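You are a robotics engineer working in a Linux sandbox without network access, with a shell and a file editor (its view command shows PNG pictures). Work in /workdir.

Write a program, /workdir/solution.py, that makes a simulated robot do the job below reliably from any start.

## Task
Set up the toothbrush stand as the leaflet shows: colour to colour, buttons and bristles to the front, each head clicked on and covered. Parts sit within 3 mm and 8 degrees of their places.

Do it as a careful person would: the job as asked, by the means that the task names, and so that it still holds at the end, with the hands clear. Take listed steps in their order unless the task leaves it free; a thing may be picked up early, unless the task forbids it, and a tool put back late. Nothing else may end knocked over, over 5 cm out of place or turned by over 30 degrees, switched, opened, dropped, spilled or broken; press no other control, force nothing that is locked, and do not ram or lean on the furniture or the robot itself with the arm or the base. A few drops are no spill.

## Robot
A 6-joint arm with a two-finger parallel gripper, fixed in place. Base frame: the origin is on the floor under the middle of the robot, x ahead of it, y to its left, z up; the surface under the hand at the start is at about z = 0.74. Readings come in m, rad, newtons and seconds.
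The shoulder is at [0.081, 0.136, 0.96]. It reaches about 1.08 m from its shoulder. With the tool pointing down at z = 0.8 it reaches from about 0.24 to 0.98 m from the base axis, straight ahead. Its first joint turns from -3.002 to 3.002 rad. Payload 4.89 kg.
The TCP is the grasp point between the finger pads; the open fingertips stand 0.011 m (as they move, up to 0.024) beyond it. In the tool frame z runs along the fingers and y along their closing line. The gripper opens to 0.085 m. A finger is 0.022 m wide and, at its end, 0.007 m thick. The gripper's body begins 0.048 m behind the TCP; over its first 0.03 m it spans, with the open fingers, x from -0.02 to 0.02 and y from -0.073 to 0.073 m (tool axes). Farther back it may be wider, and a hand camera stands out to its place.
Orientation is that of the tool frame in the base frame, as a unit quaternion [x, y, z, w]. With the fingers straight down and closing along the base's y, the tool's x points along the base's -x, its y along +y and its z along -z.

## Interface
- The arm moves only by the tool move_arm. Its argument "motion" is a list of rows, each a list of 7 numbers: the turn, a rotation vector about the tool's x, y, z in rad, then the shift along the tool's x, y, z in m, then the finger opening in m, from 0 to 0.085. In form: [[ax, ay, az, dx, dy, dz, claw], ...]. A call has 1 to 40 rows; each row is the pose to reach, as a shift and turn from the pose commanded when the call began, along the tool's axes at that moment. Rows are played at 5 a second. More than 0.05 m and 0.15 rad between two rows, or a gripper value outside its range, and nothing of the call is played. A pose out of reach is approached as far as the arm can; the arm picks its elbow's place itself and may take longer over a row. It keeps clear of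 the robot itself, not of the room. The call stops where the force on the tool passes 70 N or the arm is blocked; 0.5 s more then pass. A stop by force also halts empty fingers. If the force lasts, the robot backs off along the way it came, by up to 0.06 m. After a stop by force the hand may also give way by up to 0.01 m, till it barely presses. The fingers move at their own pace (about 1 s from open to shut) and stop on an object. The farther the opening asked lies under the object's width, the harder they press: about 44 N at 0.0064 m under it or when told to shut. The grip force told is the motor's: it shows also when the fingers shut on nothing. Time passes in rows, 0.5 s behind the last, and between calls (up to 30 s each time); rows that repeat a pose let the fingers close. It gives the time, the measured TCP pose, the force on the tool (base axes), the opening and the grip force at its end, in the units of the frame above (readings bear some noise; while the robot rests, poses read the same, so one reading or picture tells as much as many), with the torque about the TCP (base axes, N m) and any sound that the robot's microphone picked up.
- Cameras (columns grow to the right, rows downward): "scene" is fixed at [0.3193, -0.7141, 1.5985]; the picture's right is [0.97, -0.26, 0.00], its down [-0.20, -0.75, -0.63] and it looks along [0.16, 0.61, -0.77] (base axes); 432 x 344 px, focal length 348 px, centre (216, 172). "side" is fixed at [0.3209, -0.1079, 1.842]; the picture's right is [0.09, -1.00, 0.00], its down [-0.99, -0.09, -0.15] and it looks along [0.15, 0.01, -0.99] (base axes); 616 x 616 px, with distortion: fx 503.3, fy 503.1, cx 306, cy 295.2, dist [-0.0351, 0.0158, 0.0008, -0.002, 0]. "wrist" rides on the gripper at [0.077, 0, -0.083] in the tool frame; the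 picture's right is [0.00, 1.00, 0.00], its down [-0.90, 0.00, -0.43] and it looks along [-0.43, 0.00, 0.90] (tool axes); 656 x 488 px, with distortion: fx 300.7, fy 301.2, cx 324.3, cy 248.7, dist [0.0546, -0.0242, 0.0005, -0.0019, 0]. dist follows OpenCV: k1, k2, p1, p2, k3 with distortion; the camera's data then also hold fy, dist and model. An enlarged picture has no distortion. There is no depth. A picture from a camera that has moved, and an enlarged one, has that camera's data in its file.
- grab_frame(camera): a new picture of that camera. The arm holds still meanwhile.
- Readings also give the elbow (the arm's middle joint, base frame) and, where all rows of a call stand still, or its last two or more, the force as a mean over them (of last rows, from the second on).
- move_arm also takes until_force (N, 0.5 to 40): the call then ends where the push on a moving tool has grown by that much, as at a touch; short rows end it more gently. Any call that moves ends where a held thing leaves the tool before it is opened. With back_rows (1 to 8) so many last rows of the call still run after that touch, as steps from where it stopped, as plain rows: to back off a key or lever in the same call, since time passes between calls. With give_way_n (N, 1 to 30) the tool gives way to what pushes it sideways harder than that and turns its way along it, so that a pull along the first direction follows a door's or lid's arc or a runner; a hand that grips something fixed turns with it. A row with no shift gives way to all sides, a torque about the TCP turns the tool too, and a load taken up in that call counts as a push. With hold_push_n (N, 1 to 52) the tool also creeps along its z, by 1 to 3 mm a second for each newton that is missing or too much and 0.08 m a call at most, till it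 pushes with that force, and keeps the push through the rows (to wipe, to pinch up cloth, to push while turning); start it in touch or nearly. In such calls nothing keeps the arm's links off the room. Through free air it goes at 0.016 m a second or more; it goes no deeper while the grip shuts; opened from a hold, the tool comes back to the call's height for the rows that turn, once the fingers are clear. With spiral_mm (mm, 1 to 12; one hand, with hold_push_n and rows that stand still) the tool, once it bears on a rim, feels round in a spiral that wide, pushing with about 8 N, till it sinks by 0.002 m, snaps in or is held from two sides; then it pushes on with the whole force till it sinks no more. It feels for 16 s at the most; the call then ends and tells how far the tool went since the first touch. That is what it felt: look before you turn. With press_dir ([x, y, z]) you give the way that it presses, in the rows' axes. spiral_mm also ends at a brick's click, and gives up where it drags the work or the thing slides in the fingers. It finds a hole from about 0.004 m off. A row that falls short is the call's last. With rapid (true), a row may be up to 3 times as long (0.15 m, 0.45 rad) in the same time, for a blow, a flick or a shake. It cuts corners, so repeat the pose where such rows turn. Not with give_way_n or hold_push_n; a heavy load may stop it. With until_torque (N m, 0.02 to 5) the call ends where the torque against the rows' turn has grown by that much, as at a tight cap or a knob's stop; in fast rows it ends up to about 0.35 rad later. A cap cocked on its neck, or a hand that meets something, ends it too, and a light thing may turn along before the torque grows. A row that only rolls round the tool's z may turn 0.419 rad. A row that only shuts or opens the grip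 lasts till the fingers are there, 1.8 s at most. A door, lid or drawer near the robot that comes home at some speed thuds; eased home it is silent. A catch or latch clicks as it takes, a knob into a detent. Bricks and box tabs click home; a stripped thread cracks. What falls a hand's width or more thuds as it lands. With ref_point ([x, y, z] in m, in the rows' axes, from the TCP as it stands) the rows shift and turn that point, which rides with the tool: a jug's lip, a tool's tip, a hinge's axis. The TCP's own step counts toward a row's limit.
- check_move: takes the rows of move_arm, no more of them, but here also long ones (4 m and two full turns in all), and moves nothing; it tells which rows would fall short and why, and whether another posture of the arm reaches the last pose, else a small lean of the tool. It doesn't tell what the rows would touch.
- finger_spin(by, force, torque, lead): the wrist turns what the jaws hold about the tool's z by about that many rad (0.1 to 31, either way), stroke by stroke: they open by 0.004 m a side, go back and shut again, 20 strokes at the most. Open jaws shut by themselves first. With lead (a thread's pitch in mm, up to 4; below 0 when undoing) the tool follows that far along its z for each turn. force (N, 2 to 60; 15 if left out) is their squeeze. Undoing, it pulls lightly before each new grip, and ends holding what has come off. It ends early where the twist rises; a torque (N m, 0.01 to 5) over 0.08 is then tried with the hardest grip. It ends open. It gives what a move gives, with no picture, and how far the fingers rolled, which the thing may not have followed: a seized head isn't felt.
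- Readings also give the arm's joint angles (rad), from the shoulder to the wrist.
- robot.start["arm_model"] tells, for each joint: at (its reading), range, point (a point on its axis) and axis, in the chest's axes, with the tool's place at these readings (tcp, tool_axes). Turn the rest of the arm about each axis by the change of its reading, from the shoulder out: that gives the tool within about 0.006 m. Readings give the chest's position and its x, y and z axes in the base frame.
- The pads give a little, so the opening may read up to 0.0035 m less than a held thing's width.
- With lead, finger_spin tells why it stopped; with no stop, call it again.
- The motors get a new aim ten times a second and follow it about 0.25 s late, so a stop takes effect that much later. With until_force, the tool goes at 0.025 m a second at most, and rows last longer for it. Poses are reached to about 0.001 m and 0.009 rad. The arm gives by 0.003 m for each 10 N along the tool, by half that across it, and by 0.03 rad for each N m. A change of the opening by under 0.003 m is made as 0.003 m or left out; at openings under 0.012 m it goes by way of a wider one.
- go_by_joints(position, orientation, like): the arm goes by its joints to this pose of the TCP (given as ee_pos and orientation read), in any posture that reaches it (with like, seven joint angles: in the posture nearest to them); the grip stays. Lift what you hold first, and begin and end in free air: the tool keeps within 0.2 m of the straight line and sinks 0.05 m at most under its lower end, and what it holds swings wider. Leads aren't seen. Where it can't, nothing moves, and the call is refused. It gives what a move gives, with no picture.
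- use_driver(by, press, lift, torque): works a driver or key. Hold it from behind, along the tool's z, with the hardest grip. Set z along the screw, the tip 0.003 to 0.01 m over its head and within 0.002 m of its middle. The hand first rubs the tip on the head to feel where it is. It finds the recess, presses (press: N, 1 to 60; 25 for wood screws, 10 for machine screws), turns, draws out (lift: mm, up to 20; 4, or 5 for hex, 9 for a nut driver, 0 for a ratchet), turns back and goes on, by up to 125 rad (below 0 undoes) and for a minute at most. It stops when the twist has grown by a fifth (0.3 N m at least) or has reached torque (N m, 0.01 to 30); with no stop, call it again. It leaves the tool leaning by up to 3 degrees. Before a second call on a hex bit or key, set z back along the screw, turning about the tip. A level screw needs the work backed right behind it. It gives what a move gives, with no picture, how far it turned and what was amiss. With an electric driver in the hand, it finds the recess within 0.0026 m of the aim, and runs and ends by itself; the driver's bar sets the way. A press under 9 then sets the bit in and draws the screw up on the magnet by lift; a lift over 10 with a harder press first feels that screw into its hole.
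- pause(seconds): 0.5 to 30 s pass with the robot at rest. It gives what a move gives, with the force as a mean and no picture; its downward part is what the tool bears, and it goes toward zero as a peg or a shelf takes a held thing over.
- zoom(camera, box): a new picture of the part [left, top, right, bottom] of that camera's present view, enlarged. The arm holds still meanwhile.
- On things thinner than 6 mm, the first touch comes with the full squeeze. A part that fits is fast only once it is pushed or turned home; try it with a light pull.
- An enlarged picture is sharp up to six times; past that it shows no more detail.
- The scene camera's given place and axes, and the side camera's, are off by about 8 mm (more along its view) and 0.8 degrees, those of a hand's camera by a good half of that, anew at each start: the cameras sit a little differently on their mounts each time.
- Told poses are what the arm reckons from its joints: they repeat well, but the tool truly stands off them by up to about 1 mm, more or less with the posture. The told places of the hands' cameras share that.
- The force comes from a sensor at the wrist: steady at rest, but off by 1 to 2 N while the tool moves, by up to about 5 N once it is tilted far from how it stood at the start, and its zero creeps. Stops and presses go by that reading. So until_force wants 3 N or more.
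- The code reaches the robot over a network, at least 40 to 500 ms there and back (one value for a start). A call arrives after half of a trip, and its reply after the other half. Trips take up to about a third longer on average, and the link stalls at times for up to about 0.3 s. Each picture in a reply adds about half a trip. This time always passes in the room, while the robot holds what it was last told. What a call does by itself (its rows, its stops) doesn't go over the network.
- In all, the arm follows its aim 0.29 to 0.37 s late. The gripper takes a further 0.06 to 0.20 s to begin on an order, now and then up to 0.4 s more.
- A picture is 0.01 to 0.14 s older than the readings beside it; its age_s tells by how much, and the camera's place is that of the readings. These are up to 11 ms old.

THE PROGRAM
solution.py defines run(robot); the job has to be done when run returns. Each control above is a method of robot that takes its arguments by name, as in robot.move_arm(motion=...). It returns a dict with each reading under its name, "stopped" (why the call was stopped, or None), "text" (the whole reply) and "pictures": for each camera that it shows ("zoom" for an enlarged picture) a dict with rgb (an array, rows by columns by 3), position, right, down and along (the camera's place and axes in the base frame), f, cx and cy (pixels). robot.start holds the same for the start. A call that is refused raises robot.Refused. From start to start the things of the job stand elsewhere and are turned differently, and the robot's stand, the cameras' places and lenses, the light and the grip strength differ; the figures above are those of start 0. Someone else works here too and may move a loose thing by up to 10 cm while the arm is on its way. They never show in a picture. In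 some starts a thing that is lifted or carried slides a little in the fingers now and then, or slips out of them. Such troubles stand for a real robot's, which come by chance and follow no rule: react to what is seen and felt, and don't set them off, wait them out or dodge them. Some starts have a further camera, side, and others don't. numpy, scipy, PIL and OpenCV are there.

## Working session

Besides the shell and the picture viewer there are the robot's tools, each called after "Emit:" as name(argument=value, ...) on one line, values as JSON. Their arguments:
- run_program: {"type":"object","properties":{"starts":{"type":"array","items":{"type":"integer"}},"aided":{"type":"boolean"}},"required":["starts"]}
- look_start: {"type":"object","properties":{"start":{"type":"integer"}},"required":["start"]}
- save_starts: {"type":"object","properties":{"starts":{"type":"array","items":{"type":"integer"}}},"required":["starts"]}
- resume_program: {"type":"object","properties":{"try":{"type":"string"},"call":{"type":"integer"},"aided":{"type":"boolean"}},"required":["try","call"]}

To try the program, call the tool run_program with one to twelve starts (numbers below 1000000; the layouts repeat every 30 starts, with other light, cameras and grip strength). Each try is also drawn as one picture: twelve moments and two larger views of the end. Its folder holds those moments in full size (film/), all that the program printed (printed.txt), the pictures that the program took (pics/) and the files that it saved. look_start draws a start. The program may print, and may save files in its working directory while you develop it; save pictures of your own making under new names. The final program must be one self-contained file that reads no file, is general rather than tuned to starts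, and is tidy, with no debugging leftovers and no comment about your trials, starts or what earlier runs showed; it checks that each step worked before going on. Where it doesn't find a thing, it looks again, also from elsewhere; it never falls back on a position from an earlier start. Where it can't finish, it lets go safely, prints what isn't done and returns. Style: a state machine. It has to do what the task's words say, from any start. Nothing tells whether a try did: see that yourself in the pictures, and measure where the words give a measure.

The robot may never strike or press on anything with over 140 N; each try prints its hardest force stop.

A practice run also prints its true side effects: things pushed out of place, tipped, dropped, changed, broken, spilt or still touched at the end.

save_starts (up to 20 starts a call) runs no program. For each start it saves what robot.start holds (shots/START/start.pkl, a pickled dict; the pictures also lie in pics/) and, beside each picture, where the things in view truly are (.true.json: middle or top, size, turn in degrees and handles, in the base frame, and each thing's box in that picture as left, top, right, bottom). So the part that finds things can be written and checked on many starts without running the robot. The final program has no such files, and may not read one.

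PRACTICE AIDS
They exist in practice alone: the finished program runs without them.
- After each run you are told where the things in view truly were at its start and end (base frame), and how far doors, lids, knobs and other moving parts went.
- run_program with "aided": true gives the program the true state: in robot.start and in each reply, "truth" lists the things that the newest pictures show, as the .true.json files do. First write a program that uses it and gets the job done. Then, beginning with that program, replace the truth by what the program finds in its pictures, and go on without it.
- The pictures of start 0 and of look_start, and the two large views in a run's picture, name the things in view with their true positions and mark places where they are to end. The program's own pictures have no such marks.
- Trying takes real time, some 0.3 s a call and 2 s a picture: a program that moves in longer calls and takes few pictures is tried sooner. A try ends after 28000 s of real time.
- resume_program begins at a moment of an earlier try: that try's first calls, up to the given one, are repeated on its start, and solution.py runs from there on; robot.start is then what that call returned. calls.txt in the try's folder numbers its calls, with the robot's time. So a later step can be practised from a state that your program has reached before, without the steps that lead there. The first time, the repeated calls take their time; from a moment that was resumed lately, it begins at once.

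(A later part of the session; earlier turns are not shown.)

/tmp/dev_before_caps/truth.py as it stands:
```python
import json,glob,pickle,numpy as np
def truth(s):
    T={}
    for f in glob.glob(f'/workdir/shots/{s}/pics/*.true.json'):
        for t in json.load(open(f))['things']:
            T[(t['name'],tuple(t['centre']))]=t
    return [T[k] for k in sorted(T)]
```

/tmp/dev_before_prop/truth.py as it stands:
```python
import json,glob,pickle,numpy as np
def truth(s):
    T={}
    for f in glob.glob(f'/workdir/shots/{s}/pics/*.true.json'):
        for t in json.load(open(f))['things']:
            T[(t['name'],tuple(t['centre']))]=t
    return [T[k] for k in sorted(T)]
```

```bash
cd /workdir && cat dev/p6_job.py
```

```text
# ------------------------------------------------------------------ the job

class State(Enum):
    SURVEY = auto()      # look over the table and find everything
    CALIBRATE = auto()   # measure the stand and the camera's mount
    CHOOSE = auto()      # the next place of the leaflet and a part for it
    EXAMINE = auto()     # find how a part rests that may have fallen
    INSPECT = auto()     # find which way the part is turned
    APPROACH = auto()    # go over it and see that all is still where it was
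    MAKE_ROOM = auto()   # turn to a neighbour that is in the hand's way
    GRASP = auto()
    SET_DOWN = auto()    # put the part on a free spot of the table
    CARRY = auto()
    AIM = auto()         # measure the part in the fingers and the place under it
    INSERT = auto()
    CLICK = auto()       # push a head home with the fingers that hold it
    RELEASE = auto()
    VERIFY = auto()      # see that the part sits as it should
    PRESS = auto()       # push a head home with the shut fingers
    REVIEW = auto()      # see that all is still in its place
    RECOVER = auto()
    WITHDRAW = auto()
    REPORT = auto()
    DONE = auto()


# Survey stops: distance and bearing of the TCP, the tool's turn from the bearing and its tilt (degrees).
STOPS = ((.46, -10, 0, 0), (.46, -48, 0, 0), (.70, -42, 0, -5), (.72, -24, 0, -5), (.72, -4, 0, -5), (.70, 20, 0, -5),
         (.46, 32, 0, 0))
FURTHER_STOPS = ((), ((.50, 52, 0, -10), (.38, 12, 0, -18), (.38, -30, 0, -18), (.52, -66, 0, -10), (.62, -14, 0, 0)),
                 ((.66, 22, -80, 0), (.76, -4, -85, 0), (.76, -22, 85, 0), (.66, -50, 80, 0), (.52, -36, 80, 0)))
MOST_TRIES, MOST_TROUBLES, MOST_SURVEYS = 12, 40, 24
AIM_GAP, MOST_SLIDE = 0.018, 0.04
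# Where to try next when a part has met the rim of its place: tool x and y.
SEARCH = np.array([(0, 0), (0, 0), (1, 0), (-1, 0), (0, 1), (0, -1), (2, 0), (-2, 0)]) * 0.0007


class Job:
    """The state machine. Each state is the method of its name, which returns the next state.

    stale: the last survey no longer holds; searches: surveys since a place was last filled;
    in_way: the part is only to be put aside; droop: how much lower than last measured it may hang in the fingers.
    """

    def __init__(self, robot):
        self.arm, self.world = Arm(robot), World()
        self.planner = Planner(self.arm, self.world)
        self.slot = self.part = self.plan = self.place = self.views = None
        self.holding = self.calibrated = self.stale = self.in_way = False
        self.surveys = self.searches = self.reviews = self.troubles = self.misses = self.looks = self.droop = 0

    def run(self):
        state = State.SURVEY
        while state is not State.DONE:
            dbg('==', state.name, self.slot and self.slot.name, 't', self.arm.reply["clock"])
            try:
                state = getattr(self, state.name.lower())()
            except Exception as trouble:
                print(f"{state.name.lower()}: {trouble}")
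                dbg('!! TROUBLE', state.name, trouble if isinstance(trouble, Trouble) else _tb.format_exc())
                self.troubles += 1
                if state is State.WITHDRAW:
                    state = State.REPORT
                else:
                    state = State.RECOVER if self.troubles < MOST_TROUBLES else State.WITHDRAW

    # ---- moving

    @property
    def carried(self):
        """The pose of the part in the fingers."""
        return self.arm.pose @ self.plan.held

    @property
    def load(self):
        """Points of the part in the fingers, in the tool's frame."""
        if not self.holding:
            return ()
        points = self.part.shape.points
        return self.plan.held(np.vstack([points, points - self.droop * UP]) if self.droop else points)

    @property
    def obstacles(self):
        return self.world.obstacles([self.part] if self.holding else [])

    def travel(self, goal, opening=None):
        """Over everything to goal. The fingers go to that opening once they are clear."""
        arm = self.arm
        path = self.planner.route(arm.aim, goal, max(arm.asked, opening or 0), self.obstacles, self.load)
        if path is None:
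            raise Trouble("there is no clear way")
        if opening is not None and opening > arm.asked and path[0].t[2] > arm.aim.t[2] + 0.002:
            arm.move(path[0])
        arm.asked = arm.asked if opening is None else opening
        arm.move(*path)

    def hover(self, tool, opening=None):
        self.travel(self.planner.above(tool, opening or self.arm.asked, self.obstacles, self.load), opening)

    def bring(self, pose, height):
        """Carries the part to at least that height over pose: low, as long as it is known where everything stands."""
        arm, tool = self.arm, self.plan.tool(pose)
        sure = not self.stale and self.world.known() == self.world.parts
        path = sure and self.planner.low_route(arm.aim, tool.shifted(height * UP), arm.asked, self.obstacles, self.load)
        dbg('   low', path and [round((p(self.load)[:, 2].min() - self.world.table) * 100) for p in path])
        if path:
            arm.move(*path, step=0.03)
        else:
            self.hover(tool)

    def clear_of(self, part, tool):
        """The tool, raised till the hand is just over the part."""
        lowest = tool(hand_points(self.arm.asked))[:, 2].min()
        return tool.shifted(max(part.pose(part.shape.points)[:, 2].max() + 0.008 - lowest, 0) * UP)

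    def holds(self):
        self.arm.tighten()
        return self.arm.squeeze > 2 and self.arm.opening > 0.4 * self.plan.grip.width

    def let_go(self):
        """Opens the fingers and draws them up off the part."""
        arm, part = self.arm, self.part
        arm.set_opening(max(self.plan.grip.opening, arm.opening + 0.008))
        self.holding = False
        if arm.squeeze > 5:
            raise Trouble("the fingers don't open")
        arm.rise(self.clear_of(part, arm.aim).t[2] - arm.aim.t[2] + 0.03)

    # ---- looking

    def look_at(self, part, reach):
        """An enlarged view of a standing part, and its fit."""
        corners = part.pose(box(*[(-part.shape.radius - reach, part.shape.radius + reach)] * 2, (0, part.shape.length)))
        view = self.arm.picture(corners, 1.1)
        return view, self.world.locate(part, view, reach)

    def face(self, part, azimuth):
        """Goes to see the part from about that azimuth. Returns whether there is such a viewpoint."""
        tool = self.planner.vantage(part, azimuth)
        if tool is not None:
            self.travel(tool)
        return tool is not None

    def find_front(self, part, azimuth):
        """Looks at a standing part from that azimuth, and on from all round. Returns whether its turn is sure."""
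        part.yaw_known, failures = False, 0
        for step in (120, 120, 60, 120, 120, 60, 0):
            seen_from, azimuth = azimuth, azimuth + rad(step)
            if part.yaw_known or failures == 2 or not self.face(part, seen_from):
                continue
            view, fit = self.look_at(part, 0.008)
            if not fit.good:
                failures += 1
                continue
            part.pose, part.yaw_known = fit.pose, part.kind == "tube"
            if part.kind == "head" and collar_colour(part, view, fit.mask) != part.colour:
                break
            if part.kind != "tube":
                yaw, clear = (button_yaw if part.kind == "handle" else tuft_yaw)(part, view, fit.mask)
                part.pose = part.pose.spun(yaw - part.pose.yaw)
                part.yaw_known = clear > 0.42 and faces(part.pose, FRONT, view) > 0.8
                dbg('   front', np.degrees(wrap(yaw)), clear, faces(part.pose, FRONT, view))
                if clear > 0.3 and abs(wrap(yaw + np.pi / 2 - seen_from)) > rad(10):
                    azimuth = yaw + np.pi / 2
        return part.yaw_known

    def not_there(self, part):
        self.world.mistaken.append((part.name, part.pose))
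        part.doubtful = True
        return Trouble(f"the {part.name} can't be made out where it seemed to be")

    def measure_held(self, points):
        """Measures the part in the fingers, in a view that also shows those points. Returns the view."""
        if not self.holds():
            raise Trouble(f"the {self.part.name} has slipped out")
        view = self.arm.picture(np.vstack([self.carried(self.part.shape.points), points]), 1.15)
        fit = fit_held(self.part, self.carried, self.plan.grip.give, view)
        if fit.good:
            self.plan.held = self.arm.pose.inverse() @ fit.pose
        self.droop = 0 if fit.good else MOST_SLIDE
        return view

    # ---- states: finding

    def survey(self):
        arm, world = self.arm, self.world
        if self.surveys == MOST_SURVEYS:
            return State.WITHDRAW
        self.views = []
        for distance, bearing, turn, tilt in STOPS + FURTHER_STOPS[self.searches % len(FURTHER_STOPS)]:
            tool = Pose(about_z(rad(bearing)) @ [distance, 0, world.table + 0.34],
                        tool_axes(rad(bearing + turn), rad(tilt)))
            if self.planner.route(arm.aim, tool, Arm.OPEN, self.obstacles):
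                self.travel(tool, Arm.OPEN)
                self.views.append(arm.picture())
        self.surveys, self.searches, self.stale = self.surveys + 1, self.searches + 1, False
        if not self.views:
            raise Trouble("no viewpoint can be reached")
        if world.stand is None:
            arm.rig.white = wood_white_point(self.views)
            for view in self.views:
                view.refresh()
        if not (self.calibrated and world.stand_stays(self.views)):
            stand = find_stand(Plan(self.views, world.table))
            if stand is None and world.stand is None:
                return State.SURVEY
            world.move_stand(stand or world.stand)
            self.calibrated = False
        else:
            world.settle_doubts(self.views)
        world.read(self.views)
        return State.CHOOSE if self.calibrated else State.CALIBRATE

    def calibrate(self):
        arm, world, rig = self.arm, self.world, self.arm.rig
        corners = world.stand(box(*zip(-STAND_HALF, STAND_HALF), [STAND_TOP]))
        close, before = [], rig.correction
        for turn, tilt in ((0, 20), (0, -22), (70, 0), (140, -10), (-70, 0), (-140, -10), (-30, 10), (30, -10)):
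            tool = self.planner.viewpoint(corners.mean(0), heading(world.stand.t) + rad(turn), rad(tilt),
                                          0.31, self.obstacles)
            if tool is not None and self.planner.route(arm.aim, tool, Arm.OPEN, self.obstacles):
                self.travel(tool)
                close.append(arm.picture(corners, 1.15))
                if abs(turn) > 60:
                    self.views.append(arm.picture())
        result = calibrate(rig, world.stand, close, [world.stand_mask(view) for view in close])
        dbg('calibrated', len(close), result and (result[0].t, np.degrees(result[0].yaw), result[1]), rig.correction)
        if result is None or result[1] > 0.0005:
            rig.correction = before
            raise Trouble("the stand can't be measured")
        world.move_stand(result[0])
        self.calibrated = True
        white = None if world.placed else white_point(world.stand, close)
        rig.white = rig.white if white is None else white
        for view in self.views:
            view.refresh()
        world.read(self.views)
        return State.CHOOSE

    def choose(self):
        world = self.world
        if self.stale:
            return State.SURVEY
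        slot = next((s for s in world.slots
                     if not s.done and s.tries < MOST_TRIES and (not s.base or s.base.done)), None)
        if slot is None:
            return State.REVIEW
        fitting = [slot.part] if slot.part else [
            p for p in world.known() if p.slot is None and p.kind == slot.kind and p.colour in ("", slot.colour)]
        slot.tries += 1 if fitting else 3
        if not fitting:
            print(f"choose: no part for the {slot.name} is in sight")
            world.upset |= self.searches > 1
            return State.SURVEY
        self.slot, self.in_way = slot, False
        self.part = min(fitting, key=lambda p: apart(p.middle, world.stand.t) + p.fallen + world.mistakes(p, p.pose))
        if self.part.doubtful:
            return State.VERIFY if slot.part else State.EXAMINE
        return State.INSPECT

    def examine(self):
        part, views = self.part, []
        for turn in (0, 90, -90, 180):
            if len(views) < 2 and self.face(part, heading(part.middle) + rad(turn)):
                half = part.shape.length / 2 + 0.02
                views.append(self.arm.picture(part.middle + box((-half, half), (-half, half), [0]), 1.0))
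        fit = self.world.examine(part, views) if views else None
        if fit is None or fit.merit < 0.6:
            raise self.not_there(part)
        part.pose, part.doubtful, part.yaw_known = fit.pose, False, False
        return State.INSPECT

    def inspect(self):
        part = self.part
        if part.period and not (part.fallen or part.yaw_known or self.find_front(part, heading(part.pose.t))):
            raise self.not_there(part)
        return State.APPROACH

    def approach(self):
        world, part = self.world, self.part
        direct = None if part.fallen or self.in_way else self.planner.grasp(part, self.slot)
        self.plan = direct or self.planner.detour(part)
        if self.plan is None:
            return State.MAKE_ROOM
        dbg('   plan', self.plan.grip.height, 'aside' * self.plan.aside, 'az', np.degrees(wrap(azimuth_of(self.plan.tool(part.pose)))), 'tilt', 180 - np.degrees(self.plan.tool(part.pose).lean))
        self.hover(self.plan.tool(part.pose), self.plan.grip.opening)
        gone = world.vanished(self.arm.picture())
        if gone:
            raise Trouble(f"the {gone[0].name} isn't where it seemed to be")
        if not part.fallen:
            _, fit = self.look_at(part, 0.008)
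            if not fit.good:
                raise self.not_there(part)
            shift, part.pose = apart(fit.pose.t, part.pose.t), fit.pose
            if part.period and shift > 0.003:
                part.yaw_known = False
                return State.CHOOSE
        return State.GRASP

    def make_room(self):
        other = None if self.in_way else self.planner.blocker(self.part)
        self.slot.tries += 1 if other else 3
        if other is None:
            raise Trouble(f"there is no room to take the {self.part.name}")
        self.part, self.in_way = other, True
        return State.EXAMINE if other.doubtful else State.INSPECT

    # ---- states: moving a part

    def grasp(self):
        arm, part, grip = self.arm, self.part, self.plan.grip
        tool = self.plan.tool(part.pose)
        met = arm.touch(tool.at_height(arm.aim.t[2]), self.clear_of(part, tool), force=6, step=0.015)
        if met or arm.touch(tool, force=5, step=0.005) and arm.pose.t[2] > tool.t[2] + 0.002:
            self.world.snags.append(tool)
            raise Trouble(f"the arm met something on the way to the {part.name}")
        arm.set_opening(grip.width - grip.squeeze)
        if not self.holds() or abs(arm.opening - grip.width) > 0.004:
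            raise Trouble(f"the fingers didn't shut on the {part.name}")
        held = arm.pose.inverse() @ part.pose
        self.plan.held = held.shifted([0, -held(grip.height * UP)[1], 0])
        depth = part.slot.depth if part.slot else 0
        if part.kind == "head" and not (part.slot or part.fallen) and part.support > self.world.table + RACK_TOP / 2:
            depth = PEG_TOP - RACK_TOP
            self.world.rack.append(part.pose.t)
        self.world.take(part)
        self.holding, self.droop = True, 0
        arm.rise(0.015 + depth, 0.008)
        return State.SET_DOWN if self.plan.aside else State.CARRY

    def set_down(self):
        arm, world, part, plan = self.arm, self.world, self.part, self.plan
        place = self.planner.spare_place(part, plan, self.carried)
        if place is None:
            print(f"set_down: there is no free spot for the {part.name}")
            return State.WITHDRAW
        spot = place(part.shape.middle)
        world.bare = world.bare[apart(world.bare, spot) > 0.03]
        self.bring(place, 0.05)
        view = self.measure_held(ring(0, 0.04) + [*spot[:2], world.table])
        if not (self.droop or world.is_bare(view, spot, solids_of(part, self.carried))):
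            raise Trouble(f"the spot for the {part.name} isn't free")
        goal = plan.tool(place)
        arm.move(goal.at_height(arm.aim.t[2]),
                 goal.at_height(min(goal.t[2] + 0.03 + self.droop, arm.aim.t[2])), step=0.025)
        if not arm.touch(goal.shifted(-0.012 * UP)):
            raise Trouble(f"the {part.name} finds no ground")
        part.pose, part.doubtful, part.yaw_known = place, True, False
        self.let_go()
        return State.CHOOSE

    def carry(self):
        _, self.place = self.planner.placing(self.part, self.plan, self.world.place_of(self.slot), self.obstacles)
        if self.place is None:
            raise Trouble(f"there is no room to put the {self.part.name} in")
        self.bring(self.place, self.slot.depth + AIM_GAP + 0.015)
        self.misses = self.looks = 0
        return State.AIM

    def aim(self):
        arm, world, part, slot = self.arm, self.world, self.part, self.slot
        around = ring(slot.depth, 0.06) if slot.base is None else box((-.02, .02), (-.02, .02), (-.07, 0))
        view = self.measure_held(self.place(around))
        self.looks += 1
        if self.droop or self.looks > 5 or part.kind == "head" and abs(arm.opening - self.plan.grip.width) > 0.0012:
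            raise Trouble(f"the {part.name} doesn't sit well in the fingers")
        solids = solids_of(part, self.carried)
        if slot.base is None:
            fit = fit_edges(stand_edges, world.stand, [view], [.002, .002, 0, 0, 0, .003],
                            [world.stand_mask(view, [part], solids)], (.003, .002, .001, .0006), self.place.t)
            dbg('   stand', (fit.pose(slot.offset) - world.stand(slot.offset)) * 1000, np.degrees(fit.pose.yaw - world.stand.yaw), fit.share, fit.count)
        else:
            fit = world.locate(slot.base.part, view, 0.006, solids)
        if not fit.good:
            raise Trouble(f"the place for the {part.name} isn't where it was")
        self.place = Pose(world.place_of(slot, fit.pose).t, self.place.R)
        ready = self.plan.tool(self.place).shifted((slot.depth + AIM_GAP) * UP)
        dbg('   change', np.linalg.norm(ready(self.load) - arm.aim(self.load), axis=1).max() * 1000)
        if np.linalg.norm(ready(self.load) - arm.aim(self.load), axis=1).max() > 0.004:
            if self.planner.room(self.plan.tool(self.place), self.plan.grip.opening, self.obstacles) == -1:
                raise Trouble(f"there is no room to put the {part.name} in as it is held")
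            top = max(ready.t[2], arm.aim.t[2])
            arm.move(arm.aim.at_height(top), ready.at_height(top), ready, step=0.02)
            return State.AIM
        if slot.base is None:
            world.move_stand(fit.pose)
        else:
            slot.base.part.pose = fit.pose
        return State.INSERT

    def insert(self):
        arm, slot = self.arm, self.slot
        goal = self.plan.tool(self.place)
        goal = goal.shifted(about_z(azimuth_of(goal))[:, :2] @ SEARCH[self.misses])
        entry = goal.shifted(self.world.stand.R @ FRONT * 0.7 * COVER_BACK * (slot.kind == "cover"))
        way = [entry.at_height(min(entry.t[2] + slot.depth + 0.007, arm.aim.t[2])),
               entry.shifted(0.7 * slot.depth * UP), goal.shifted(0.4 * slot.depth * UP)]
        for force in (4, 9):
            touched = arm.touch(*way, goal.shifted(-0.004 * UP), force=force)
            way, left = [], self.carried.t[2] - self.place.t[2]
            dbg('   left', left * 1000, touched)
            if left > slot.depth - 0.003 or not touched or slot.kind == "head" and left < 0.005:
                break
            if slot.kind == "head":
                return State.CLICK
            if left < 0.0025:
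                slot.seated = True
                return State.RELEASE
        self.misses, self.looks = self.misses + 1, 0
        arm.rise(slot.depth + AIM_GAP - left, 0.01)
        if self.misses == len(SEARCH):
            raise Trouble(f"the {self.part.name} doesn't go in")
        return State.AIM

    def click(self):
        clicks = self.arm.clicks
        self.arm.press(50, self.plan.tool(self.place).t[2] - 0.014)
        self.slot.seated = self.arm.clicks > clicks
        return State.RELEASE

    def release(self):
        self.world.put(self.part, self.slot, self.place)
        self.let_go()
        return State.VERIFY

    # ---- states: checking

    def verify(self):
        world, part, slot = self.world, self.part, self.slot
        place, front = world.place_of(slot), world.stand.yaw + np.pi / 2
        part.doubtful = slot.done = False
        if part.kind == "handle" and self.find_front(part, front):
            return self.judge(place)
        for turn in () if part.kind == "handle" else (None, 0, 60, -60):
            if turn is not None and not self.face(part, front + rad(turn)):
                continue
            view, fit = self.look_at(part, 0.004)
            if part.kind == "head" and not slot.seated:
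                height = world.height_over_seat(part, view)
                if 0.004 < height < 0.013:
                    slot.tries += 1
                    return State.PRESS if slot.tries < MOST_TRIES else State.CHOOSE
                if height >= 0.013:
                    part.pose = place.shifted(height * UP)
                    return State.CHOOSE
            if fit.good:
                part.pose = fit.pose
                return self.judge(place)
        part.pose, part.yaw_known, part.doubtful = place, True, True
        raise Trouble(f"the {part.name} can't be made out in its place")

    def judge(self, place):
        """Leaves the part if it sits well within the limits; those widen to the task's own as tries are used up."""
        part, slot = self.part, self.slot
        off = apart(part.middle,
                    place(part.shape.middle) - self.world.stand.R @ [0, COVER_BACK * (part.kind == "cover"), 0])
        angle = max(part.pose.lean, abs(wrap(part.pose.yaw - place.yaw, part.period)) if part.period else 0)
        dbg('   VERIFY', slot.name, 'off', off * 1000, 'lean', np.degrees(part.pose.lean), 'angle', np.degrees(angle), 'seated', slot.seated)
        slot.done = off < 0.003 and angle < rad(min(4 + slot.tries, 8)) or part.kind == "head" and slot.seated
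        if slot.done:
            self.searches = 0
        else:
            print(f"verify: the {slot.name} is off by {off * 1000:.1f} mm and {np.degrees(angle):.0f} degrees")
            part.pose = upright(*part.middle[:2], part.pose.t[2], part.pose.yaw)
        return State.CHOOSE

    def press(self):
        arm, part = self.arm, self.part
        top = self.world.place_of(self.slot)([0, 0.003, HEAD_TOP + fingertip(0)])
        tools = [Pose(top, tool_axes(a)) for a in rad(np.arange(0, 360, 30))]
        tool = max(tools, key=lambda t: self.planner.room(t, 0.0, self.world.obstacles([part])))
        self.hover(tool, 0.0)
        arm.set_opening(0)
        clicks = arm.clicks
        if not arm.touch(tool.shifted(0.02 * UP), tool.shifted(-0.003 * UP), step=0.004):
            raise self.not_there(part)
        arm.press(62, top[2] - 0.024)
        self.slot.seated = arm.clicks > clicks
        arm.rise(0.05)
        arm.set_opening(0.04)
        return State.VERIFY

    def review(self):
        world = self.world
        self.reviews += 1
        middle = world.stand(0.09 * UP)
        for turn in (90, 150, 30) if self.reviews < 4 else ():
            tool = self.planner.viewpoint(middle, world.stand.yaw + rad(turn), rad(10), 0.3, self.obstacles)
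            if tool is not None:
                self.travel(tool, Arm.OPEN)
                gone = world.missing(self.arm.picture(), world.placed)
                if gone:
                    self.part, self.slot = gone[0], gone[0].slot
                    self.slot.seated = False
                    return State.VERIFY
        return State.WITHDRAW

    # ---- states: troubles and the end

    def recover(self):
        arm, world, part = self.arm, self.world, self.part
        self.stale = True
        if not self.holding:
            if self.plan and arm.asked < self.plan.grip.opening:
                arm.set_opening(self.plan.grip.opening)
            return State.SURVEY
        if self.holds():
            return State.SET_DOWN
        place = world.place_of(self.slot)
        self.holding = False
        arm.set_opening(self.plan.grip.opening)
        if apart(self.carried.t, place.t) < 0.006:
            world.put(part, self.slot, place)
            world.upset = True
            arm.rise(max(self.clear_of(part, arm.aim).t[2] - arm.aim.t[2] + 0.03, 0.002))
            return State.VERIFY
        world.lose(part)
        return State.SURVEY

    def withdraw(self):
        arm, part = self.arm, self.part
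        if self.holding:
            back = self.plan.tool(part.pose)
            self.hover(back)
            arm.touch(back.shifted(-0.01 * UP), step=0.005)
            self.let_go()
        self.travel(Pose([0.42, 0, self.world.table + 0.38], tool_axes(0)), Arm.OPEN)
        return State.REPORT

    def report(self):
        left = [s.name for s in self.world.slots if not s.done]
        print("Not done: " + ", ".join(left) if left else "The stand is set up.")
        return State.DONE


def run(robot):
    Job(robot).run()
```

```bash
cd /workdir && ls runs | tail -40; ls runs/035_start24 runs/035_start24/pics | head -30; cat runs/035_start24/printed.txt; cat dev/lib.py
```

```text
030_start97
030_start98
031_start100
031_start101
031_start102
031_start103
031_start104
031_start97
031_start98
031_start99
032_start105
032_start106
032_start107
032_start108
032_start109
032_start120
032_start121
032_start122
033_start123
033_start124
033_start125
033_start126
033_start127
033_start128
033_start129
033_start130
034_start131
034_start132
034_start133
034_start134
035_start20
035_start21
035_start22
035_start23
035_start24
036_start25
036_start26
036_start27
036_start28
036_start29
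runs/035_start24:
calls.txt
film
film.png
pics
printed.txt
solution.py

runs/035_start24/pics:
000_scene.json
000_scene.png
000_side.json
000_side.png
000_wrist.json
000_wrist.png
002_wrist.json
002_wrist.png
005_wrist.json
005_wrist.png
007_wrist.json
007_wrist.png
010_wrist.json
010_wrist.png
012_wrist.json
012_wrist.png
015_wrist.json
015_wrist.png
017_wrist.json
017_wrist.png
020_zoom.json
verify: the yellow handle is off by 0.8 mm and 6 degrees
The stand is set up.
import sys,time,glob; sys.path[:0]=['/workdir','/workdir/dev']
exec(compile(''.join(open(f).read() for f in sorted(glob.glob('/workdir/dev/p[0-9]_*.py'))),'all','exec'))
from truth import *; from mont import mont
np.set_printoptions(suppress=True,linewidth=200,precision=3)
def dbg(*a): print(*a)
PAL=np.array([(255,0,0),(255,255,0),(0,200,0),(0,0,255),(0,255,255),(255,0,255),(255,128,0),(255,255,255),(70,50,30)],np.float32)
def show(v): return np.clip(v.layers[...,:9]@PAL/255,0,255).astype(np.uint8)[...,::-1].copy()
def raw(P): return cv2.imdecode(P['rgb'],1)[...,::-1].copy()
def load(run):
    st,L=pickle.load(open(glob.glob(f'/workdir/runs/{run}*/log.pkl')[0] if '/' not in run else run,'rb')); return st,L
def view(P,rig,own=True):
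    if own: rig.correction=P['corr'].copy(); rig.white=P['white'].copy()
    Q=dict(P); Q['rgb']=cv2.imdecode(P['rgb'],1); v=View(Q,P['ee'],P['w'],rig); v.P=P; return v
def ps(x): return None if x is None else Pose(*x)
def truth_of(p,T):
    key={'handle':p.colour+' toothbrush h','head':p.colour+' brush','cover':'cover'}.get(p.kind,p.kind)
    return np.array([t['centre'][:2]+[t['yaw']] for t in T if key in t['name']]).reshape(-1,3)
def draw(im,v,pts,col=(0,0,255),s=1):
    for u in v.project(pts): cv2.circle(im,tuple(int(x) for x in np.rint((u+.5)*s*16-8)),8,col,-1,cv2.LINE_AA,4)
```

```bash
cd /workdir && sed -n 420,900p solution.py
```

```text
        return np.stack([x * g + 2 * p1 * xd * yd + p2 * (r2 + 2 * xd * xd),
                         y * g + 2 * p2 * xd * yd + p1 * (r2 + 2 * yd * yd)], -1) * self.f + self.centre

    def scale(self, point):
        """Pixels for each metre at that point."""
        return self.f[0] / max((point - self.camera.t) @ self.camera.R[:, 2], 0.02)

    def paint(self, image, points, value):
        hull = cv2.convexHull(np.clip(self.project(points), -2e4, 2e4).round().astype(np.int32))
        cv2.fillConvexPoly(image, hull, value)

    def hidden_by(self, solids):
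        """1 where none of those convex point sets nor the hand is seen."""
        free = self.free.copy()
        for points in solids:
            self.paint(free, points, 0)
        return free

    def lookup(self, uv, image=None):
        """The nearest pixels of layers (0 to 1), or of that image; 0 outside the picture."""
        image, gain = (self.layers, 1 / 255) if image is None else (image, 1)
        ij = np.rint(uv).astype(int)
        inside = ((ij >= 0) & (ij < self.size)).all(-1) * np.float32(gain)
        ij = np.clip(ij, 0, self.size - 1)
        values = image[ij[..., 1], ij[..., 0]]
        return values * (inside if image.ndim == 2 else inside[..., None])

    def colours(self, uv):
        flat = uv.reshape(-1, 2).T[::-1]
        return np.stack([map_coordinates(self.image[..., k], flat, order=1, mode="nearest")
                         for k in range(3)], -1).reshape(uv.shape[:-1] + (3,))

    def edges(self, uv, normals, reach):
        """The clearest edge within reach pixels along each normal: its offset and its strength."""
        steps = np.arange(-reach - 1.5, reach + 1.51, 0.5)
        profile = self.colours(uv[:, None] + normals[:, None] * steps[:, None])
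        level = np.sqrt(profile.mean((1, 2)) / 120 + 0.1)[:, None]
        slope = np.linalg.norm(profile[:, 2:] - profile[:, :-2], axis=2) / level
        steps = steps[1:-1]
        peaks = (slope[:, 1:-1] >= slope[:, :-2]) & (slope[:, 1:-1] > slope[:, 2:])
        k = (peaks * slope[:, 1:-1] * np.exp(-0.6 * (steps[1:-1] / reach) ** 2)).argmax(1) + 1
        i = np.arange(len(k))
        a, b, c = slope[i, k - 1], slope[i, k], slope[i, k + 1]
        return steps[k] + 0.25 * (a - c) / np.minimum(a - 2 * b + c, -1e-6), b * peaks[i, k - 1]


def solids_of(part, pose=None):
    """Convex point sets that cover the part."""
    pose, sections = pose or part.pose, part.shape.sections
    return [pose(np.vstack([ring(z, a + 0.001, b + 0.001, 16) for z, a, b in pair]))
            for pair in zip(sections, sections[1:])]


# ------------------------------------------------------------------ matching colours

def outline(hulls, pose, view, spacing):
    """Points on the hulls' silhouettes (in the part's frame) and their outward normals in the picture."""
    points, normals = [], []
    for hull, (low, high) in hulls:
        uv = view.project(pose(hull))
        order = cv2.convexHull(uv.astype(np.float32), returnPoints=False).ravel()
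        order = np.append(order, order[0])
        length = np.r_[0, np.cumsum(np.linalg.norm(np.diff(uv[order], axis=0), axis=1))]
        at = np.arange(0, length[-1], max(spacing * view.scale(pose(hull.mean(0))), 1.5))
        k = np.clip(np.searchsorted(length, at, "right") - 1, 0, len(order) - 2)
        share = ((at - length[k]) / np.maximum(length[k + 1] - length[k], 1e-9))[:, None]
        p = hull[order[k]] * (1 - share) + hull[order[k + 1]] * share
        n = unit(uv[order[k + 1]] - uv[order[k]])[:, ::-1] * [1, -1]
        n *= np.sign(((uv[order[k]] - uv.mean(0)) * n).sum(1))[:, None]
        keep = (p[:, 2] >= low - 1e-6) & (p[:, 2] <= high)
        points.append(p[keep])
        normals.append(n[keep])
    return np.vstack(points), np.vstack(normals)


def facing(shape, pose, view):
    """How squarely the camera looks onto each point of the skin: 0 to 1."""
    return np.maximum((unit(view.camera.t - pose(shape.skin)) * (shape.normals @ pose.R.T)).sum(1), 0)


def match(shape, pose, views, shifts=((0, 0, 0),), masks=None, strict=True):
    """How well the pictures' colours fit the part at pose plus each shift: up to 1.

    Its own colours on its skin count for it, and its main colour just outside against it.
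    Other parts' colours and glare may hide it, so they count little. strict: each of its colours has to show.
    """
    shifts = np.asarray(shifts, float)[:, None]
    groups = [shape.labels == label for label in np.unique(shape.labels)]
    hits, seen = np.zeros((2, len(groups), len(shifts)))
    spill, around = np.zeros((2, len(shifts)))
    for index, view in enumerate(views):
        free = view.free if masks is None else masks[index]
        skin = pose(shape.skin)
        uv = view.project(skin + shifts)
        values, weight = view.lookup(uv), view.lookup(uv, free) * facing(shape, pose, view)
        own = values[:, np.arange(len(skin)), shape.labels]
        other = np.clip(values[..., :WHITE].sum(-1) - values[..., shape.colour] + values[..., GLARE] * (1 - own), 0, 1)
        for g, group in enumerate(groups):
            hits[g] += (own * weight)[:, group].sum(1) / group.sum()
            seen[g] += (weight * (1 - 0.75 * other))[:, group].sum(1) / group.sum()
        points, normals = outline(shape.hulls, pose, view, 0.006)
        gap = max(2.0, 0.003 * view.scale(pose.t))
        uv = view.project(pose(points) + shifts) + normals * gap
        weight = view.lookup(uv, free)
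        spill += (view.lookup(uv)[..., shape.colour] * weight).sum(1)
        around += weight.sum(1)
    shown = np.prod(hits / (seen + 0.02), 0) ** (1 / len(groups)) if strict else hits.sum(0) / (seen.sum(0) + 0.02)
    return shown - 0.7 * spill / (around + 1)


def grid(reach, step, axes=((1, 0, 0), (0, 1, 0))):
    line = np.arange(-round(reach / step), round(reach / step) + 1) * step
    return np.stack(np.meshgrid(*[line] * len(axes)), -1).reshape(-1, len(axes)) @ np.array(axes, float)


def best_shift(scores, shifts):
    weight = np.maximum(scores - (scores.max() - 0.03), 0)
    return weight @ shifts / weight.sum()


def slide_to_match(shape, pose, views, reach, masks=None):
    """The level shift of pose, up to reach, at which the colours fit best: (pose, score)."""
    for extent, step in ((reach, max(reach / 5, 0.002)), (max(reach / 5, 0.002), max(reach / 15, 0.001))):
        shifts = grid(extent, step)
        scores = match(shape, pose, views, shifts, masks)
        pose = pose.shifted(best_shift(scores, shifts))
    return pose, float(scores.max())


def roughly_match(shape, poses, views, masks):
    """The one of those poses that fits best after a rough shift, far along its axis if it lies: (pose, score)."""
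    results = []
    for pose in poses:
        along, shifts = pose.R[:, 2] * [1, 1, 0], grid(0.008, 0.008)
        if np.linalg.norm(along) > 0.5:
            shifts = (np.outer(np.linspace(-0.48, 0.48, 9) * shape.height, along)[:, None]
                      + grid(0.007, 0.007, [np.cross(UP, along)]))
        scores = match(shape, pose, views, shifts.reshape(-1, 3), masks)
        results.append((pose.shifted(shifts.reshape(-1, 3)[scores.argmax()]), float(scores.max())))
    return max(results, key=lambda r: r[1])


class Plan:
    """The table as a grid, onto which the views' colour maps are laid at any height."""
    STEP = 0.004

    def __init__(self, views, table, low=(0.15, -0.85), high=(1.15, 0.7)):
        self.views, self.table = views, table
        self.xy = np.stack(np.meshgrid(*[np.arange(a, b, self.STEP) for a, b in zip(low, high)]), -1)
        self.cache = {}

    def level(self, height):
        """Each label's share among the views that see the point at that height."""
        if height not in self.cache:
            points = np.dstack([self.xy, np.full(self.xy.shape[:2], self.table + height)])
            total = sum(view.lookup(view.project(points)) for view in self.views)
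            self.cache[height] = (total[..., :-1] / (total[..., -1:] + 0.3)).astype(np.float32)
        return self.cache[height]

    def blur(self, image, size):
        return cv2.GaussianBlur(image, (0, 0), size / self.STEP)

    def spots(self, shape, pose):
        """Places where the main colour shows as it would on the part in that pose, the clearest first."""
        z = pose(shape.skin[shape.labels == shape.colour] * UP)[:, 2] - self.table
        heights = np.unique(np.round(np.linspace(z.min(), z.max(), 5) / 0.012)) * 0.012
        image = np.mean([self.level(h)[..., shape.colour] for h in heights], 0)
        image = self.blur(image, shape.radius * 0.45) - 0.6 * self.blur(image, shape.radius * 2.5)
        top = (image == maximum_filter(image, 7)) & (image > 0.04) & (self.blur(self.level(0)[..., WOOD], 0.04) > 0.08)
        return self.xy[top][np.argsort(-image[top])]

    def rim(self, middle):
        """The x of the table's front edge and the y of its right and left ends: the lines at which the wood stops."""
        wood, x, y = self.level(0)[..., WOOD], self.xy[0, :, 0], self.xy[:, 0, 1]

        def step(profile):
            return np.convolve(profile, np.r_[np.ones(4), 0, -np.ones(4)], "same")

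        front = x[np.argmax(step(wood[abs(y - middle[1]) < 0.45].mean(0)) * (x < middle[0] - 0.06))]
        across = step(wood[:, abs(x - front - 0.13) < 0.12].mean(1))
        return front, y[np.argmax(across * (y < middle[1] - 0.3))], y[np.argmin(across * (y > middle[1] + 0.3))]

    def bare(self):
        """Points of the table that have nothing but wood round them."""
        wood = minimum_filter(self.blur(self.level(0)[..., WOOD], 0.012), 31)
        return self.xy[::5, ::5][wood[::5, ::5] > 0.4]


# ------------------------------------------------------------------ fitting edges

@dataclass
class Fit:
    """A fitted pose, with the share and count of the model's edge points that were found there."""
    pose: Pose
    share: float
    count: int
    edges: list = field(default_factory=list)
    colour: float = 1.0
    mask: np.ndarray = None

    @property
    def good(self):
        return self.count > 20 and self.share > (0.4 if self.colour > 0.05 else 0.8)

    @property
    def merit(self):
        return self.share + 0.3 * self.colour


def faces(pose, side, view):
    """How squarely that side of the part is turned to the camera, seen along its axis: -1 to 1."""
    return float(unit(pose.inverse()(view.camera.t) * [1, 1, 0]) @ side)


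def part_edges(shape, yaw_known=False, span=(0, 1)):
    """A function that gives the part's visible edge points between those heights, and their normals in a view."""
    def edges(pose, view):
        hulls = shape.hulls + [(hull, z) for hull, z, side in shape.details
                               if side is None or yaw_known and faces(pose, side, view) > 0.6]
        points, normals = ([x] for x in outline(hulls, pose, view, min(0.0015, shape.radius / 8)))
        for z, radius, end in shape.circles:
            p = ring(z, radius, count=int(np.clip(radius * 4000, 32, 80)))
            out = unit(p * [1, 1, 0])
            sight = unit(pose.inverse()(view.camera.t) - p)
            near = ((out * sight).sum(1) > 0.1 * np.hypot(*sight.T[:2])) & (end >= 0)
            keep = near | (end * sight[:, 2] > 0.1)
            points.append(p[keep])
            normals.append(curve_normals(view, pose, p[keep], np.cross(UP, out[keep])))
        points, normals = np.vstack(points), np.vstack(normals)
        keep = (points[:, 2] >= span[0] - 1e-6) & (points[:, 2] <= span[1])
        return points[keep], normals[keep]
    return edges


def flattened(model, across, give):
    """The model of a part that is squeezed by that share along across."""
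    def edges(pose, view):
        points, normals = model(pose, view)
        return points - give * np.outer(points @ across, across), normals
    return edges


def curve_normals(view, pose, points, tangents):
    return unit(view.project(pose(points + tangents * 1e-4)) - view.project(pose(points)))[:, ::-1] * [1, -1]


def stand_edges(pose, view):
    """The outer edges of the four rings and the rim of the top."""
    circle = ring(STAND_TOP, RING_RADIUS, count=40)
    points = [circle + [x, RING_Y, 0] for x in RING_X.values()]
    tangents = [np.cross(UP, unit(circle * [1, 1, 0]))] * 4
    for along, count in ((0, 40), (1, 20)):
        for side in (-1, 1):
            p = np.full((count, 3), STAND_TOP)
            p[:, along] = np.linspace(-0.96, 0.96, count) * STAND_HALF[along]
            p[:, 1 - along] = side * STAND_HALF[1 - along]
            points.append(p)
            tangents.append(np.tile(np.eye(3)[along], (count, 1)))
    points = np.vstack(points)
    return points, curve_normals(view, pose, points, np.vstack(tangents))


def nudged(pose, step, pivot, axes):
    """The pose shifted by step[:3] and turned by step[3:] about pivot, along those axes."""
    R = rotation(axes @ step[3:])
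    return Pose(pivot + R @ (pose.t - pivot) + axes @ step[:3], R @ pose.R)


def fit_edges(model, pose, views, freedom, masks=None, reaches=(0.001, 0.0006), pivot=None, axes=np.eye(3)):
    """Moves pose till the model's edges lie on those of the pictures.

    freedom tells how far each of the three shifts and turns is expected to be off; 0 holds it.
    """
    freedom = np.asarray(freedom, float)
    loose = freedom > 0
    pivot = pose.t if pivot is None else pivot
    x, found, errors, total = np.zeros(loose.sum()), [], np.zeros(0), 0

    def moved(values):
        step = np.zeros(6)
        step[loose] = values * freedom[loose]
        return nudged(pose, step, pivot, axes)

    def misfit(values):
        at = moved(values)
        return np.concatenate([((v.project(at(p)) - uv) * n).sum(1) / tolerance for v, p, uv, n, tolerance in found])

    def cost(values):
        e = misfit(values)
        return np.r_[np.sign(e) * np.sqrt(np.log1p(e * e)), 2 * values]

    for reach in reaches:
        at, found, total = moved(x), [], 0
        for index, view in enumerate(views):
            points, normals = model(at, view)
            scale, uv = view.scale(at.t), view.project(at(points))
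            pixels = max(1.5, reach * scale)
            free = view.free if masks is None else masks[index]
            clear = np.all([view.lookup(uv + normals * k * (pixels + 1), free) > 0 for k in (-1, 0, 1)], 0)
            if not clear.any():
                continue
            points, normals, uv = points[clear], normals[clear], uv[clear]
            offset, strength = view.edges(uv, normals, pixels)
            good = strength > 3.5
            tolerance = max(0.35, reach * scale / 4) * np.sqrt(1 + 8 / strength[good])
            found.append((view, points[good], (uv + normals * offset[:, None])[good], normals[good], tolerance))
            total += len(points)
        if sum(len(f[1]) for f in found) < 12:
            return Fit(pose, 0.0, 0)
        if loose.any():
            x = least_squares(cost, x, max_nfev=25).x
        errors = misfit(x)
    count = int((abs(errors) < 1.5).sum())
    return Fit(moved(x), count / total, count, found)


def edge_support(model, pose, view, shifts, mask):
    """The share of the model's edge points that lie on an edge of the picture, at pose plus each shift."""
    points, normals = model(pose, view)
    uv = view.project(pose(points) + shifts[:, None])
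    slopes, weight = view.lookup(uv, view.slopes), view.lookup(uv, mask)
    across = slopes[..., :3] * normals[:, :1] + slopes[..., 3:] * normals[:, 1:]
    along = slopes[..., :3] * normals[:, 1:] - slopes[..., 3:] * normals[:, :1]
    strength = np.maximum(np.linalg.norm(across, axis=-1) - np.linalg.norm(along, axis=-1), 0)
    return (strength / (strength + 2.5) * weight).sum(1) / (weight.sum(1) + 0.15 * len(points) + 1)


def best_pose(model, shape, poses, view, shifts, mask):
    """The one among those poses, plus one of the shifts, whose edges and colours fit best."""
    results = []
    for pose in poses:
        scores = edge_support(model, pose, view, shifts, mask)
        top = np.argsort(-scores)[:12]
        scores = scores[top] + 0.25 * match(shape, pose, [view], shifts[top], [mask])
        results.append((scores.max(), pose.shifted(shifts[top[scores.argmax()]])))
    return max(results, key=lambda r: r[0])[1]


def fit_resting(shape, poses, views, masks, play=0.0005):
    """Fits a part that rests near one of those poses, which differ in yaw alone; its height may be off by play."""
    model, lying, turning = part_edges(shape), 0.1 < poses[0].lean < 3, len(poses) > 1
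    pose, _ = slide_to_match(shape, roughly_match(shape, poses, views, masks)[0], views,
                             0.012 if lying else 0.02, masks)
    middle, shifts = pose(shape.middle), grid(0.004, 0.0008)
    turns = np.arange(-0.12, 0.121, 0.002 / shape.length) if turning else [0]
    if lying:
        along = grid(0.018, 0.001, [unit(pose.R[:, 2] * [1, 1, 0])])
        shifts = (along[:, None] + grid(0.004, 0.0008, [pose.R[:, 0]])).reshape(-1, 3)
    pose = best_pose(model, shape, [pose.swung(a, middle) for a in turns], views[0], shifts, masks[0])
    fit = fit_edges(model, pose, views, [.002, .002, play, 40 * play * lying, 0, .05 * turning], masks,
                    (.002, .001, .0006), middle, about_z(pose.yaw))
    fit.colour = float(match(shape, fit.pose, views, masks=masks)[0])
    return fit


def fit_held(part, pose, give, view):
    """Fits the part in the fingers, which was at pose and may since have slid down or swung between the pads."""
    tool, mask = view.tool, view.free
    across, axis = tool.R[:, 1], pose.R[:, 2]
    axes = np.c_[unit(np.cross(across, axis)), across, axis]
    model = flattened(part_edges(part.shape, part.yaw_known), across @ pose.R, give)
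    slides = np.outer(np.arange(-0.030, 0.0121, 0.001), axis)
    slides = (slides[:, None] + grid(0.0006, 0.0006, axes.T[:2])).reshape(-1, 3)
    swings = [nudged(pose, np.r_[0, 0, 0, 0, a, 0], tool.t, axes)
              for a in np.arange(-0.2, 0.2, 0.0012 / part.shape.length)]
    starts = [pose] + [best_pose(model, part.shape, poses, view, slides, mask) for poses in ([pose], swings)]
    fits = [fit_edges(model, start, [view], [.0006, .0004, .0015, .006, .012, 0], [mask],
                      (.0015, .001, .0006), tool.t, axes)
            for start in starts]
    return fits[np.argmax([f.share for f in fits] - np.array([0, 0.02, 0.08]))]


def calibrate(rig, stand, views, masks):
    """Fits the camera's mount and the stand's pose to views of the stand from several sides.

    Returns the stand's pose and the mean misfit in metres; None if too few views show it.
    """
    found = []
    for view, mask in zip(views, masks):
        pose, _ = slide_stand(stand, [view], 0.024, [mask])
        fit = fit_edges(stand_edges, pose, [view], [.01, .01, .01, .02, .02, .03], [mask], (.004, .002, .001, .0006))
        if fit.share > 0.55 and fit.count > 80:
            _, points, uv, normals, tolerance = fit.edges[0]
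            good = abs(((view.project(fit.pose(points)) - uv) * normals).sum(1)) < 2 * tolerance
            found.append((view, points[good], uv[good], normals[good]))
    if len(found) < 4:
        return None

    def misfit(x):
        pose, mount = upright(*x[:4]), rig.mount(x[4:])
        return np.concatenate([((v.project(pose(p), v.tool @ mount) - uv) * n).sum(1) / v.scale(pose.t)
                               for v, p, uv, n in found])

    x = least_squares(lambda x: np.r_[misfit(x) / 0.0005, x[4:] / 0.01],
                      np.r_[stand.t, stand.yaw, rig.correction], loss="soft_l1", x_scale=1e-3).x
    rig.correction = x[4:]
    return upright(*x[:4]), float(abs(misfit(x)).mean())


# ------------------------------------------------------------------ finding things

def stand_match(pose, views, shifts=((0, 0, 0),), masks=None):
    """How well the four coloured rings show at pose plus each shift: up to 1."""
    shifts = np.asarray(shifts, float)[:, None]
    hits, seen = np.zeros((2, len(shifts)))
    for index, view in enumerate(views):
        free = view.free if masks is None else masks[index]
        for label, x in enumerate(RING_X.values()):
            on, off = (view.project(pose(ring(STAND_TOP, r, count=16) + [x, RING_Y, 0]) + shifts)
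                       for r in ((RING_RADIUS + RING_INNER) / 2, RING_RADIUS + 0.0035))
            weight = view.lookup(on, free)
            hits += (np.maximum(view.lookup(on)[..., label] - view.lookup(off)[..., label], 0) * weight).sum(1)
            seen += weight.sum(1)
    return hits / (seen + 4)


def slide_stand(pose, views, reach, masks=None):
    for extent, step in ((reach, 0.002), (0.002, 0.001)):
        shifts = grid(extent, step)
        for _ in range(2):
            scores = stand_match(pose, views, shifts, masks)
            pose = pose.shifted(best_shift(scores, shifts))
            turned = [Pose(pose.t, about_z(a) @ pose.R) for a in np.linspace(-1, 1, 9) * step * 25]
            pose = turned[np.argmax([stand_match(p, views, masks=masks)[0] - 1e-4 * abs(k - 4)
                                     for k, p in enumerate(turned)])]
    return pose, float(stand_match(pose, views, masks=masks)[0])


def find_stand(plan):
    """The stand's pose from its four rings, or None."""
    radius = np.hypot(*np.meshgrid(*[np.arange(-8, 9) * plan.STEP] * 2))
    on, off = abs(radius - 0.019) < 0.005, (radius < 0.009) | (abs(radius - 0.030) < 0.003)
    kernel = (on / on.sum() - 0.7 * off / off.sum()).astype(np.float32)
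    rings = [np.sqrt(np.maximum(cv2.filter2D(plan.level(STAND_TOP)[..., k], -1, kernel), 0)) for k in range(4)]
    guesses = []
    for yaw in rad(np.arange(0, 360, 3)):
        image = 0
        for layer, x in zip(rings, RING_X.values()):
            dx, dy, _ = about_z(yaw) @ [x, RING_Y, 0] / plan.STEP
            image = image + cv2.warpAffine(layer, np.float32([[1, 0, -dx], [0, 1, -dy]]), layer.shape[::-1])
        guesses.append((image.max(), *plan.xy.reshape(-1, 2)[image.argmax()], yaw))
    score, x, y, yaw = max(guesses)
    return slide_stand(upright(x, y, plan.table, yaw), plan.views, 0.004)[0] if score > 0.9 else None


def leaflet_points(across, along):
    u, v = (g.ravel() for g in np.meshgrid(across, along))
    return np.c_[u * LEAFLET_WIDTH / 2, np.outer(v * LEAFLET_LENGTH, [np.cos(LEAFLET_SLOPE), np.sin(LEAFLET_SLOPE)])]


def find_leaflet(plan):
    """The pose of the middle of the leaflet's lower edge: a leaning white sheet before wood."""
    inside = np.vstack([leaflet_points(np.linspace(-.96, .96, 7), [.02, .08]),
                        leaflet_points([-.96, .96], [.25, .45, .65, .85]), leaflet_points([-.5, 0, .5], [.45, .9])])
    outside = np.vstack([leaflet_points([-1.07, 1.07], [.05, .25, .45, .65, .85]),
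                         leaflet_points(np.linspace(-.96, .96, 7), [0]) - [0, 0.015, 0]])

    def search(pose, reach, step, turns):
        shifts, results = grid(reach, step), []
        for turn in turns:
            at, shares = Pose(pose.t, about_z(turn) @ pose.R), []
            for points in (inside, outside):
                total = sum(v.lookup(v.project(at(points) + shifts[:, None])).sum(1) for v in plan.views)
                shares.append(total[:, WHITE] / (total[:, -1] + 8))
            score = shares[0] - shares[1]
            results.append((score.max(), at.shifted(shifts[score.argmax()])))
        return max(results, key=lambda r: r[0])

    _, pose = search(upright(0.82, 0, plan.table, -np.pi / 2), 0.33, 0.022, rad(np.arange(-48, 49, 8)))
    score, pose = search(pose, 0.03, 0.006, rad(np.arange(-8, 9, 2)))
    return pose if score > 0.3 else None


AROUND = ring(0, 1.0, count=360)


def pallor(part, view, mask, radius, heights):
    """For each degree round the part: how near to white it is at those heights, and how well that is seen."""
    uv = view.project(part.pose(AROUND * radius + np.outer(heights, UP)[:, None]))
    free = view.lookup(uv, mask)
    square = (unit((part.pose.inverse()(view.camera.t) - radius * AROUND) * [1, 1, 0]) * AROUND).sum(1)
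```

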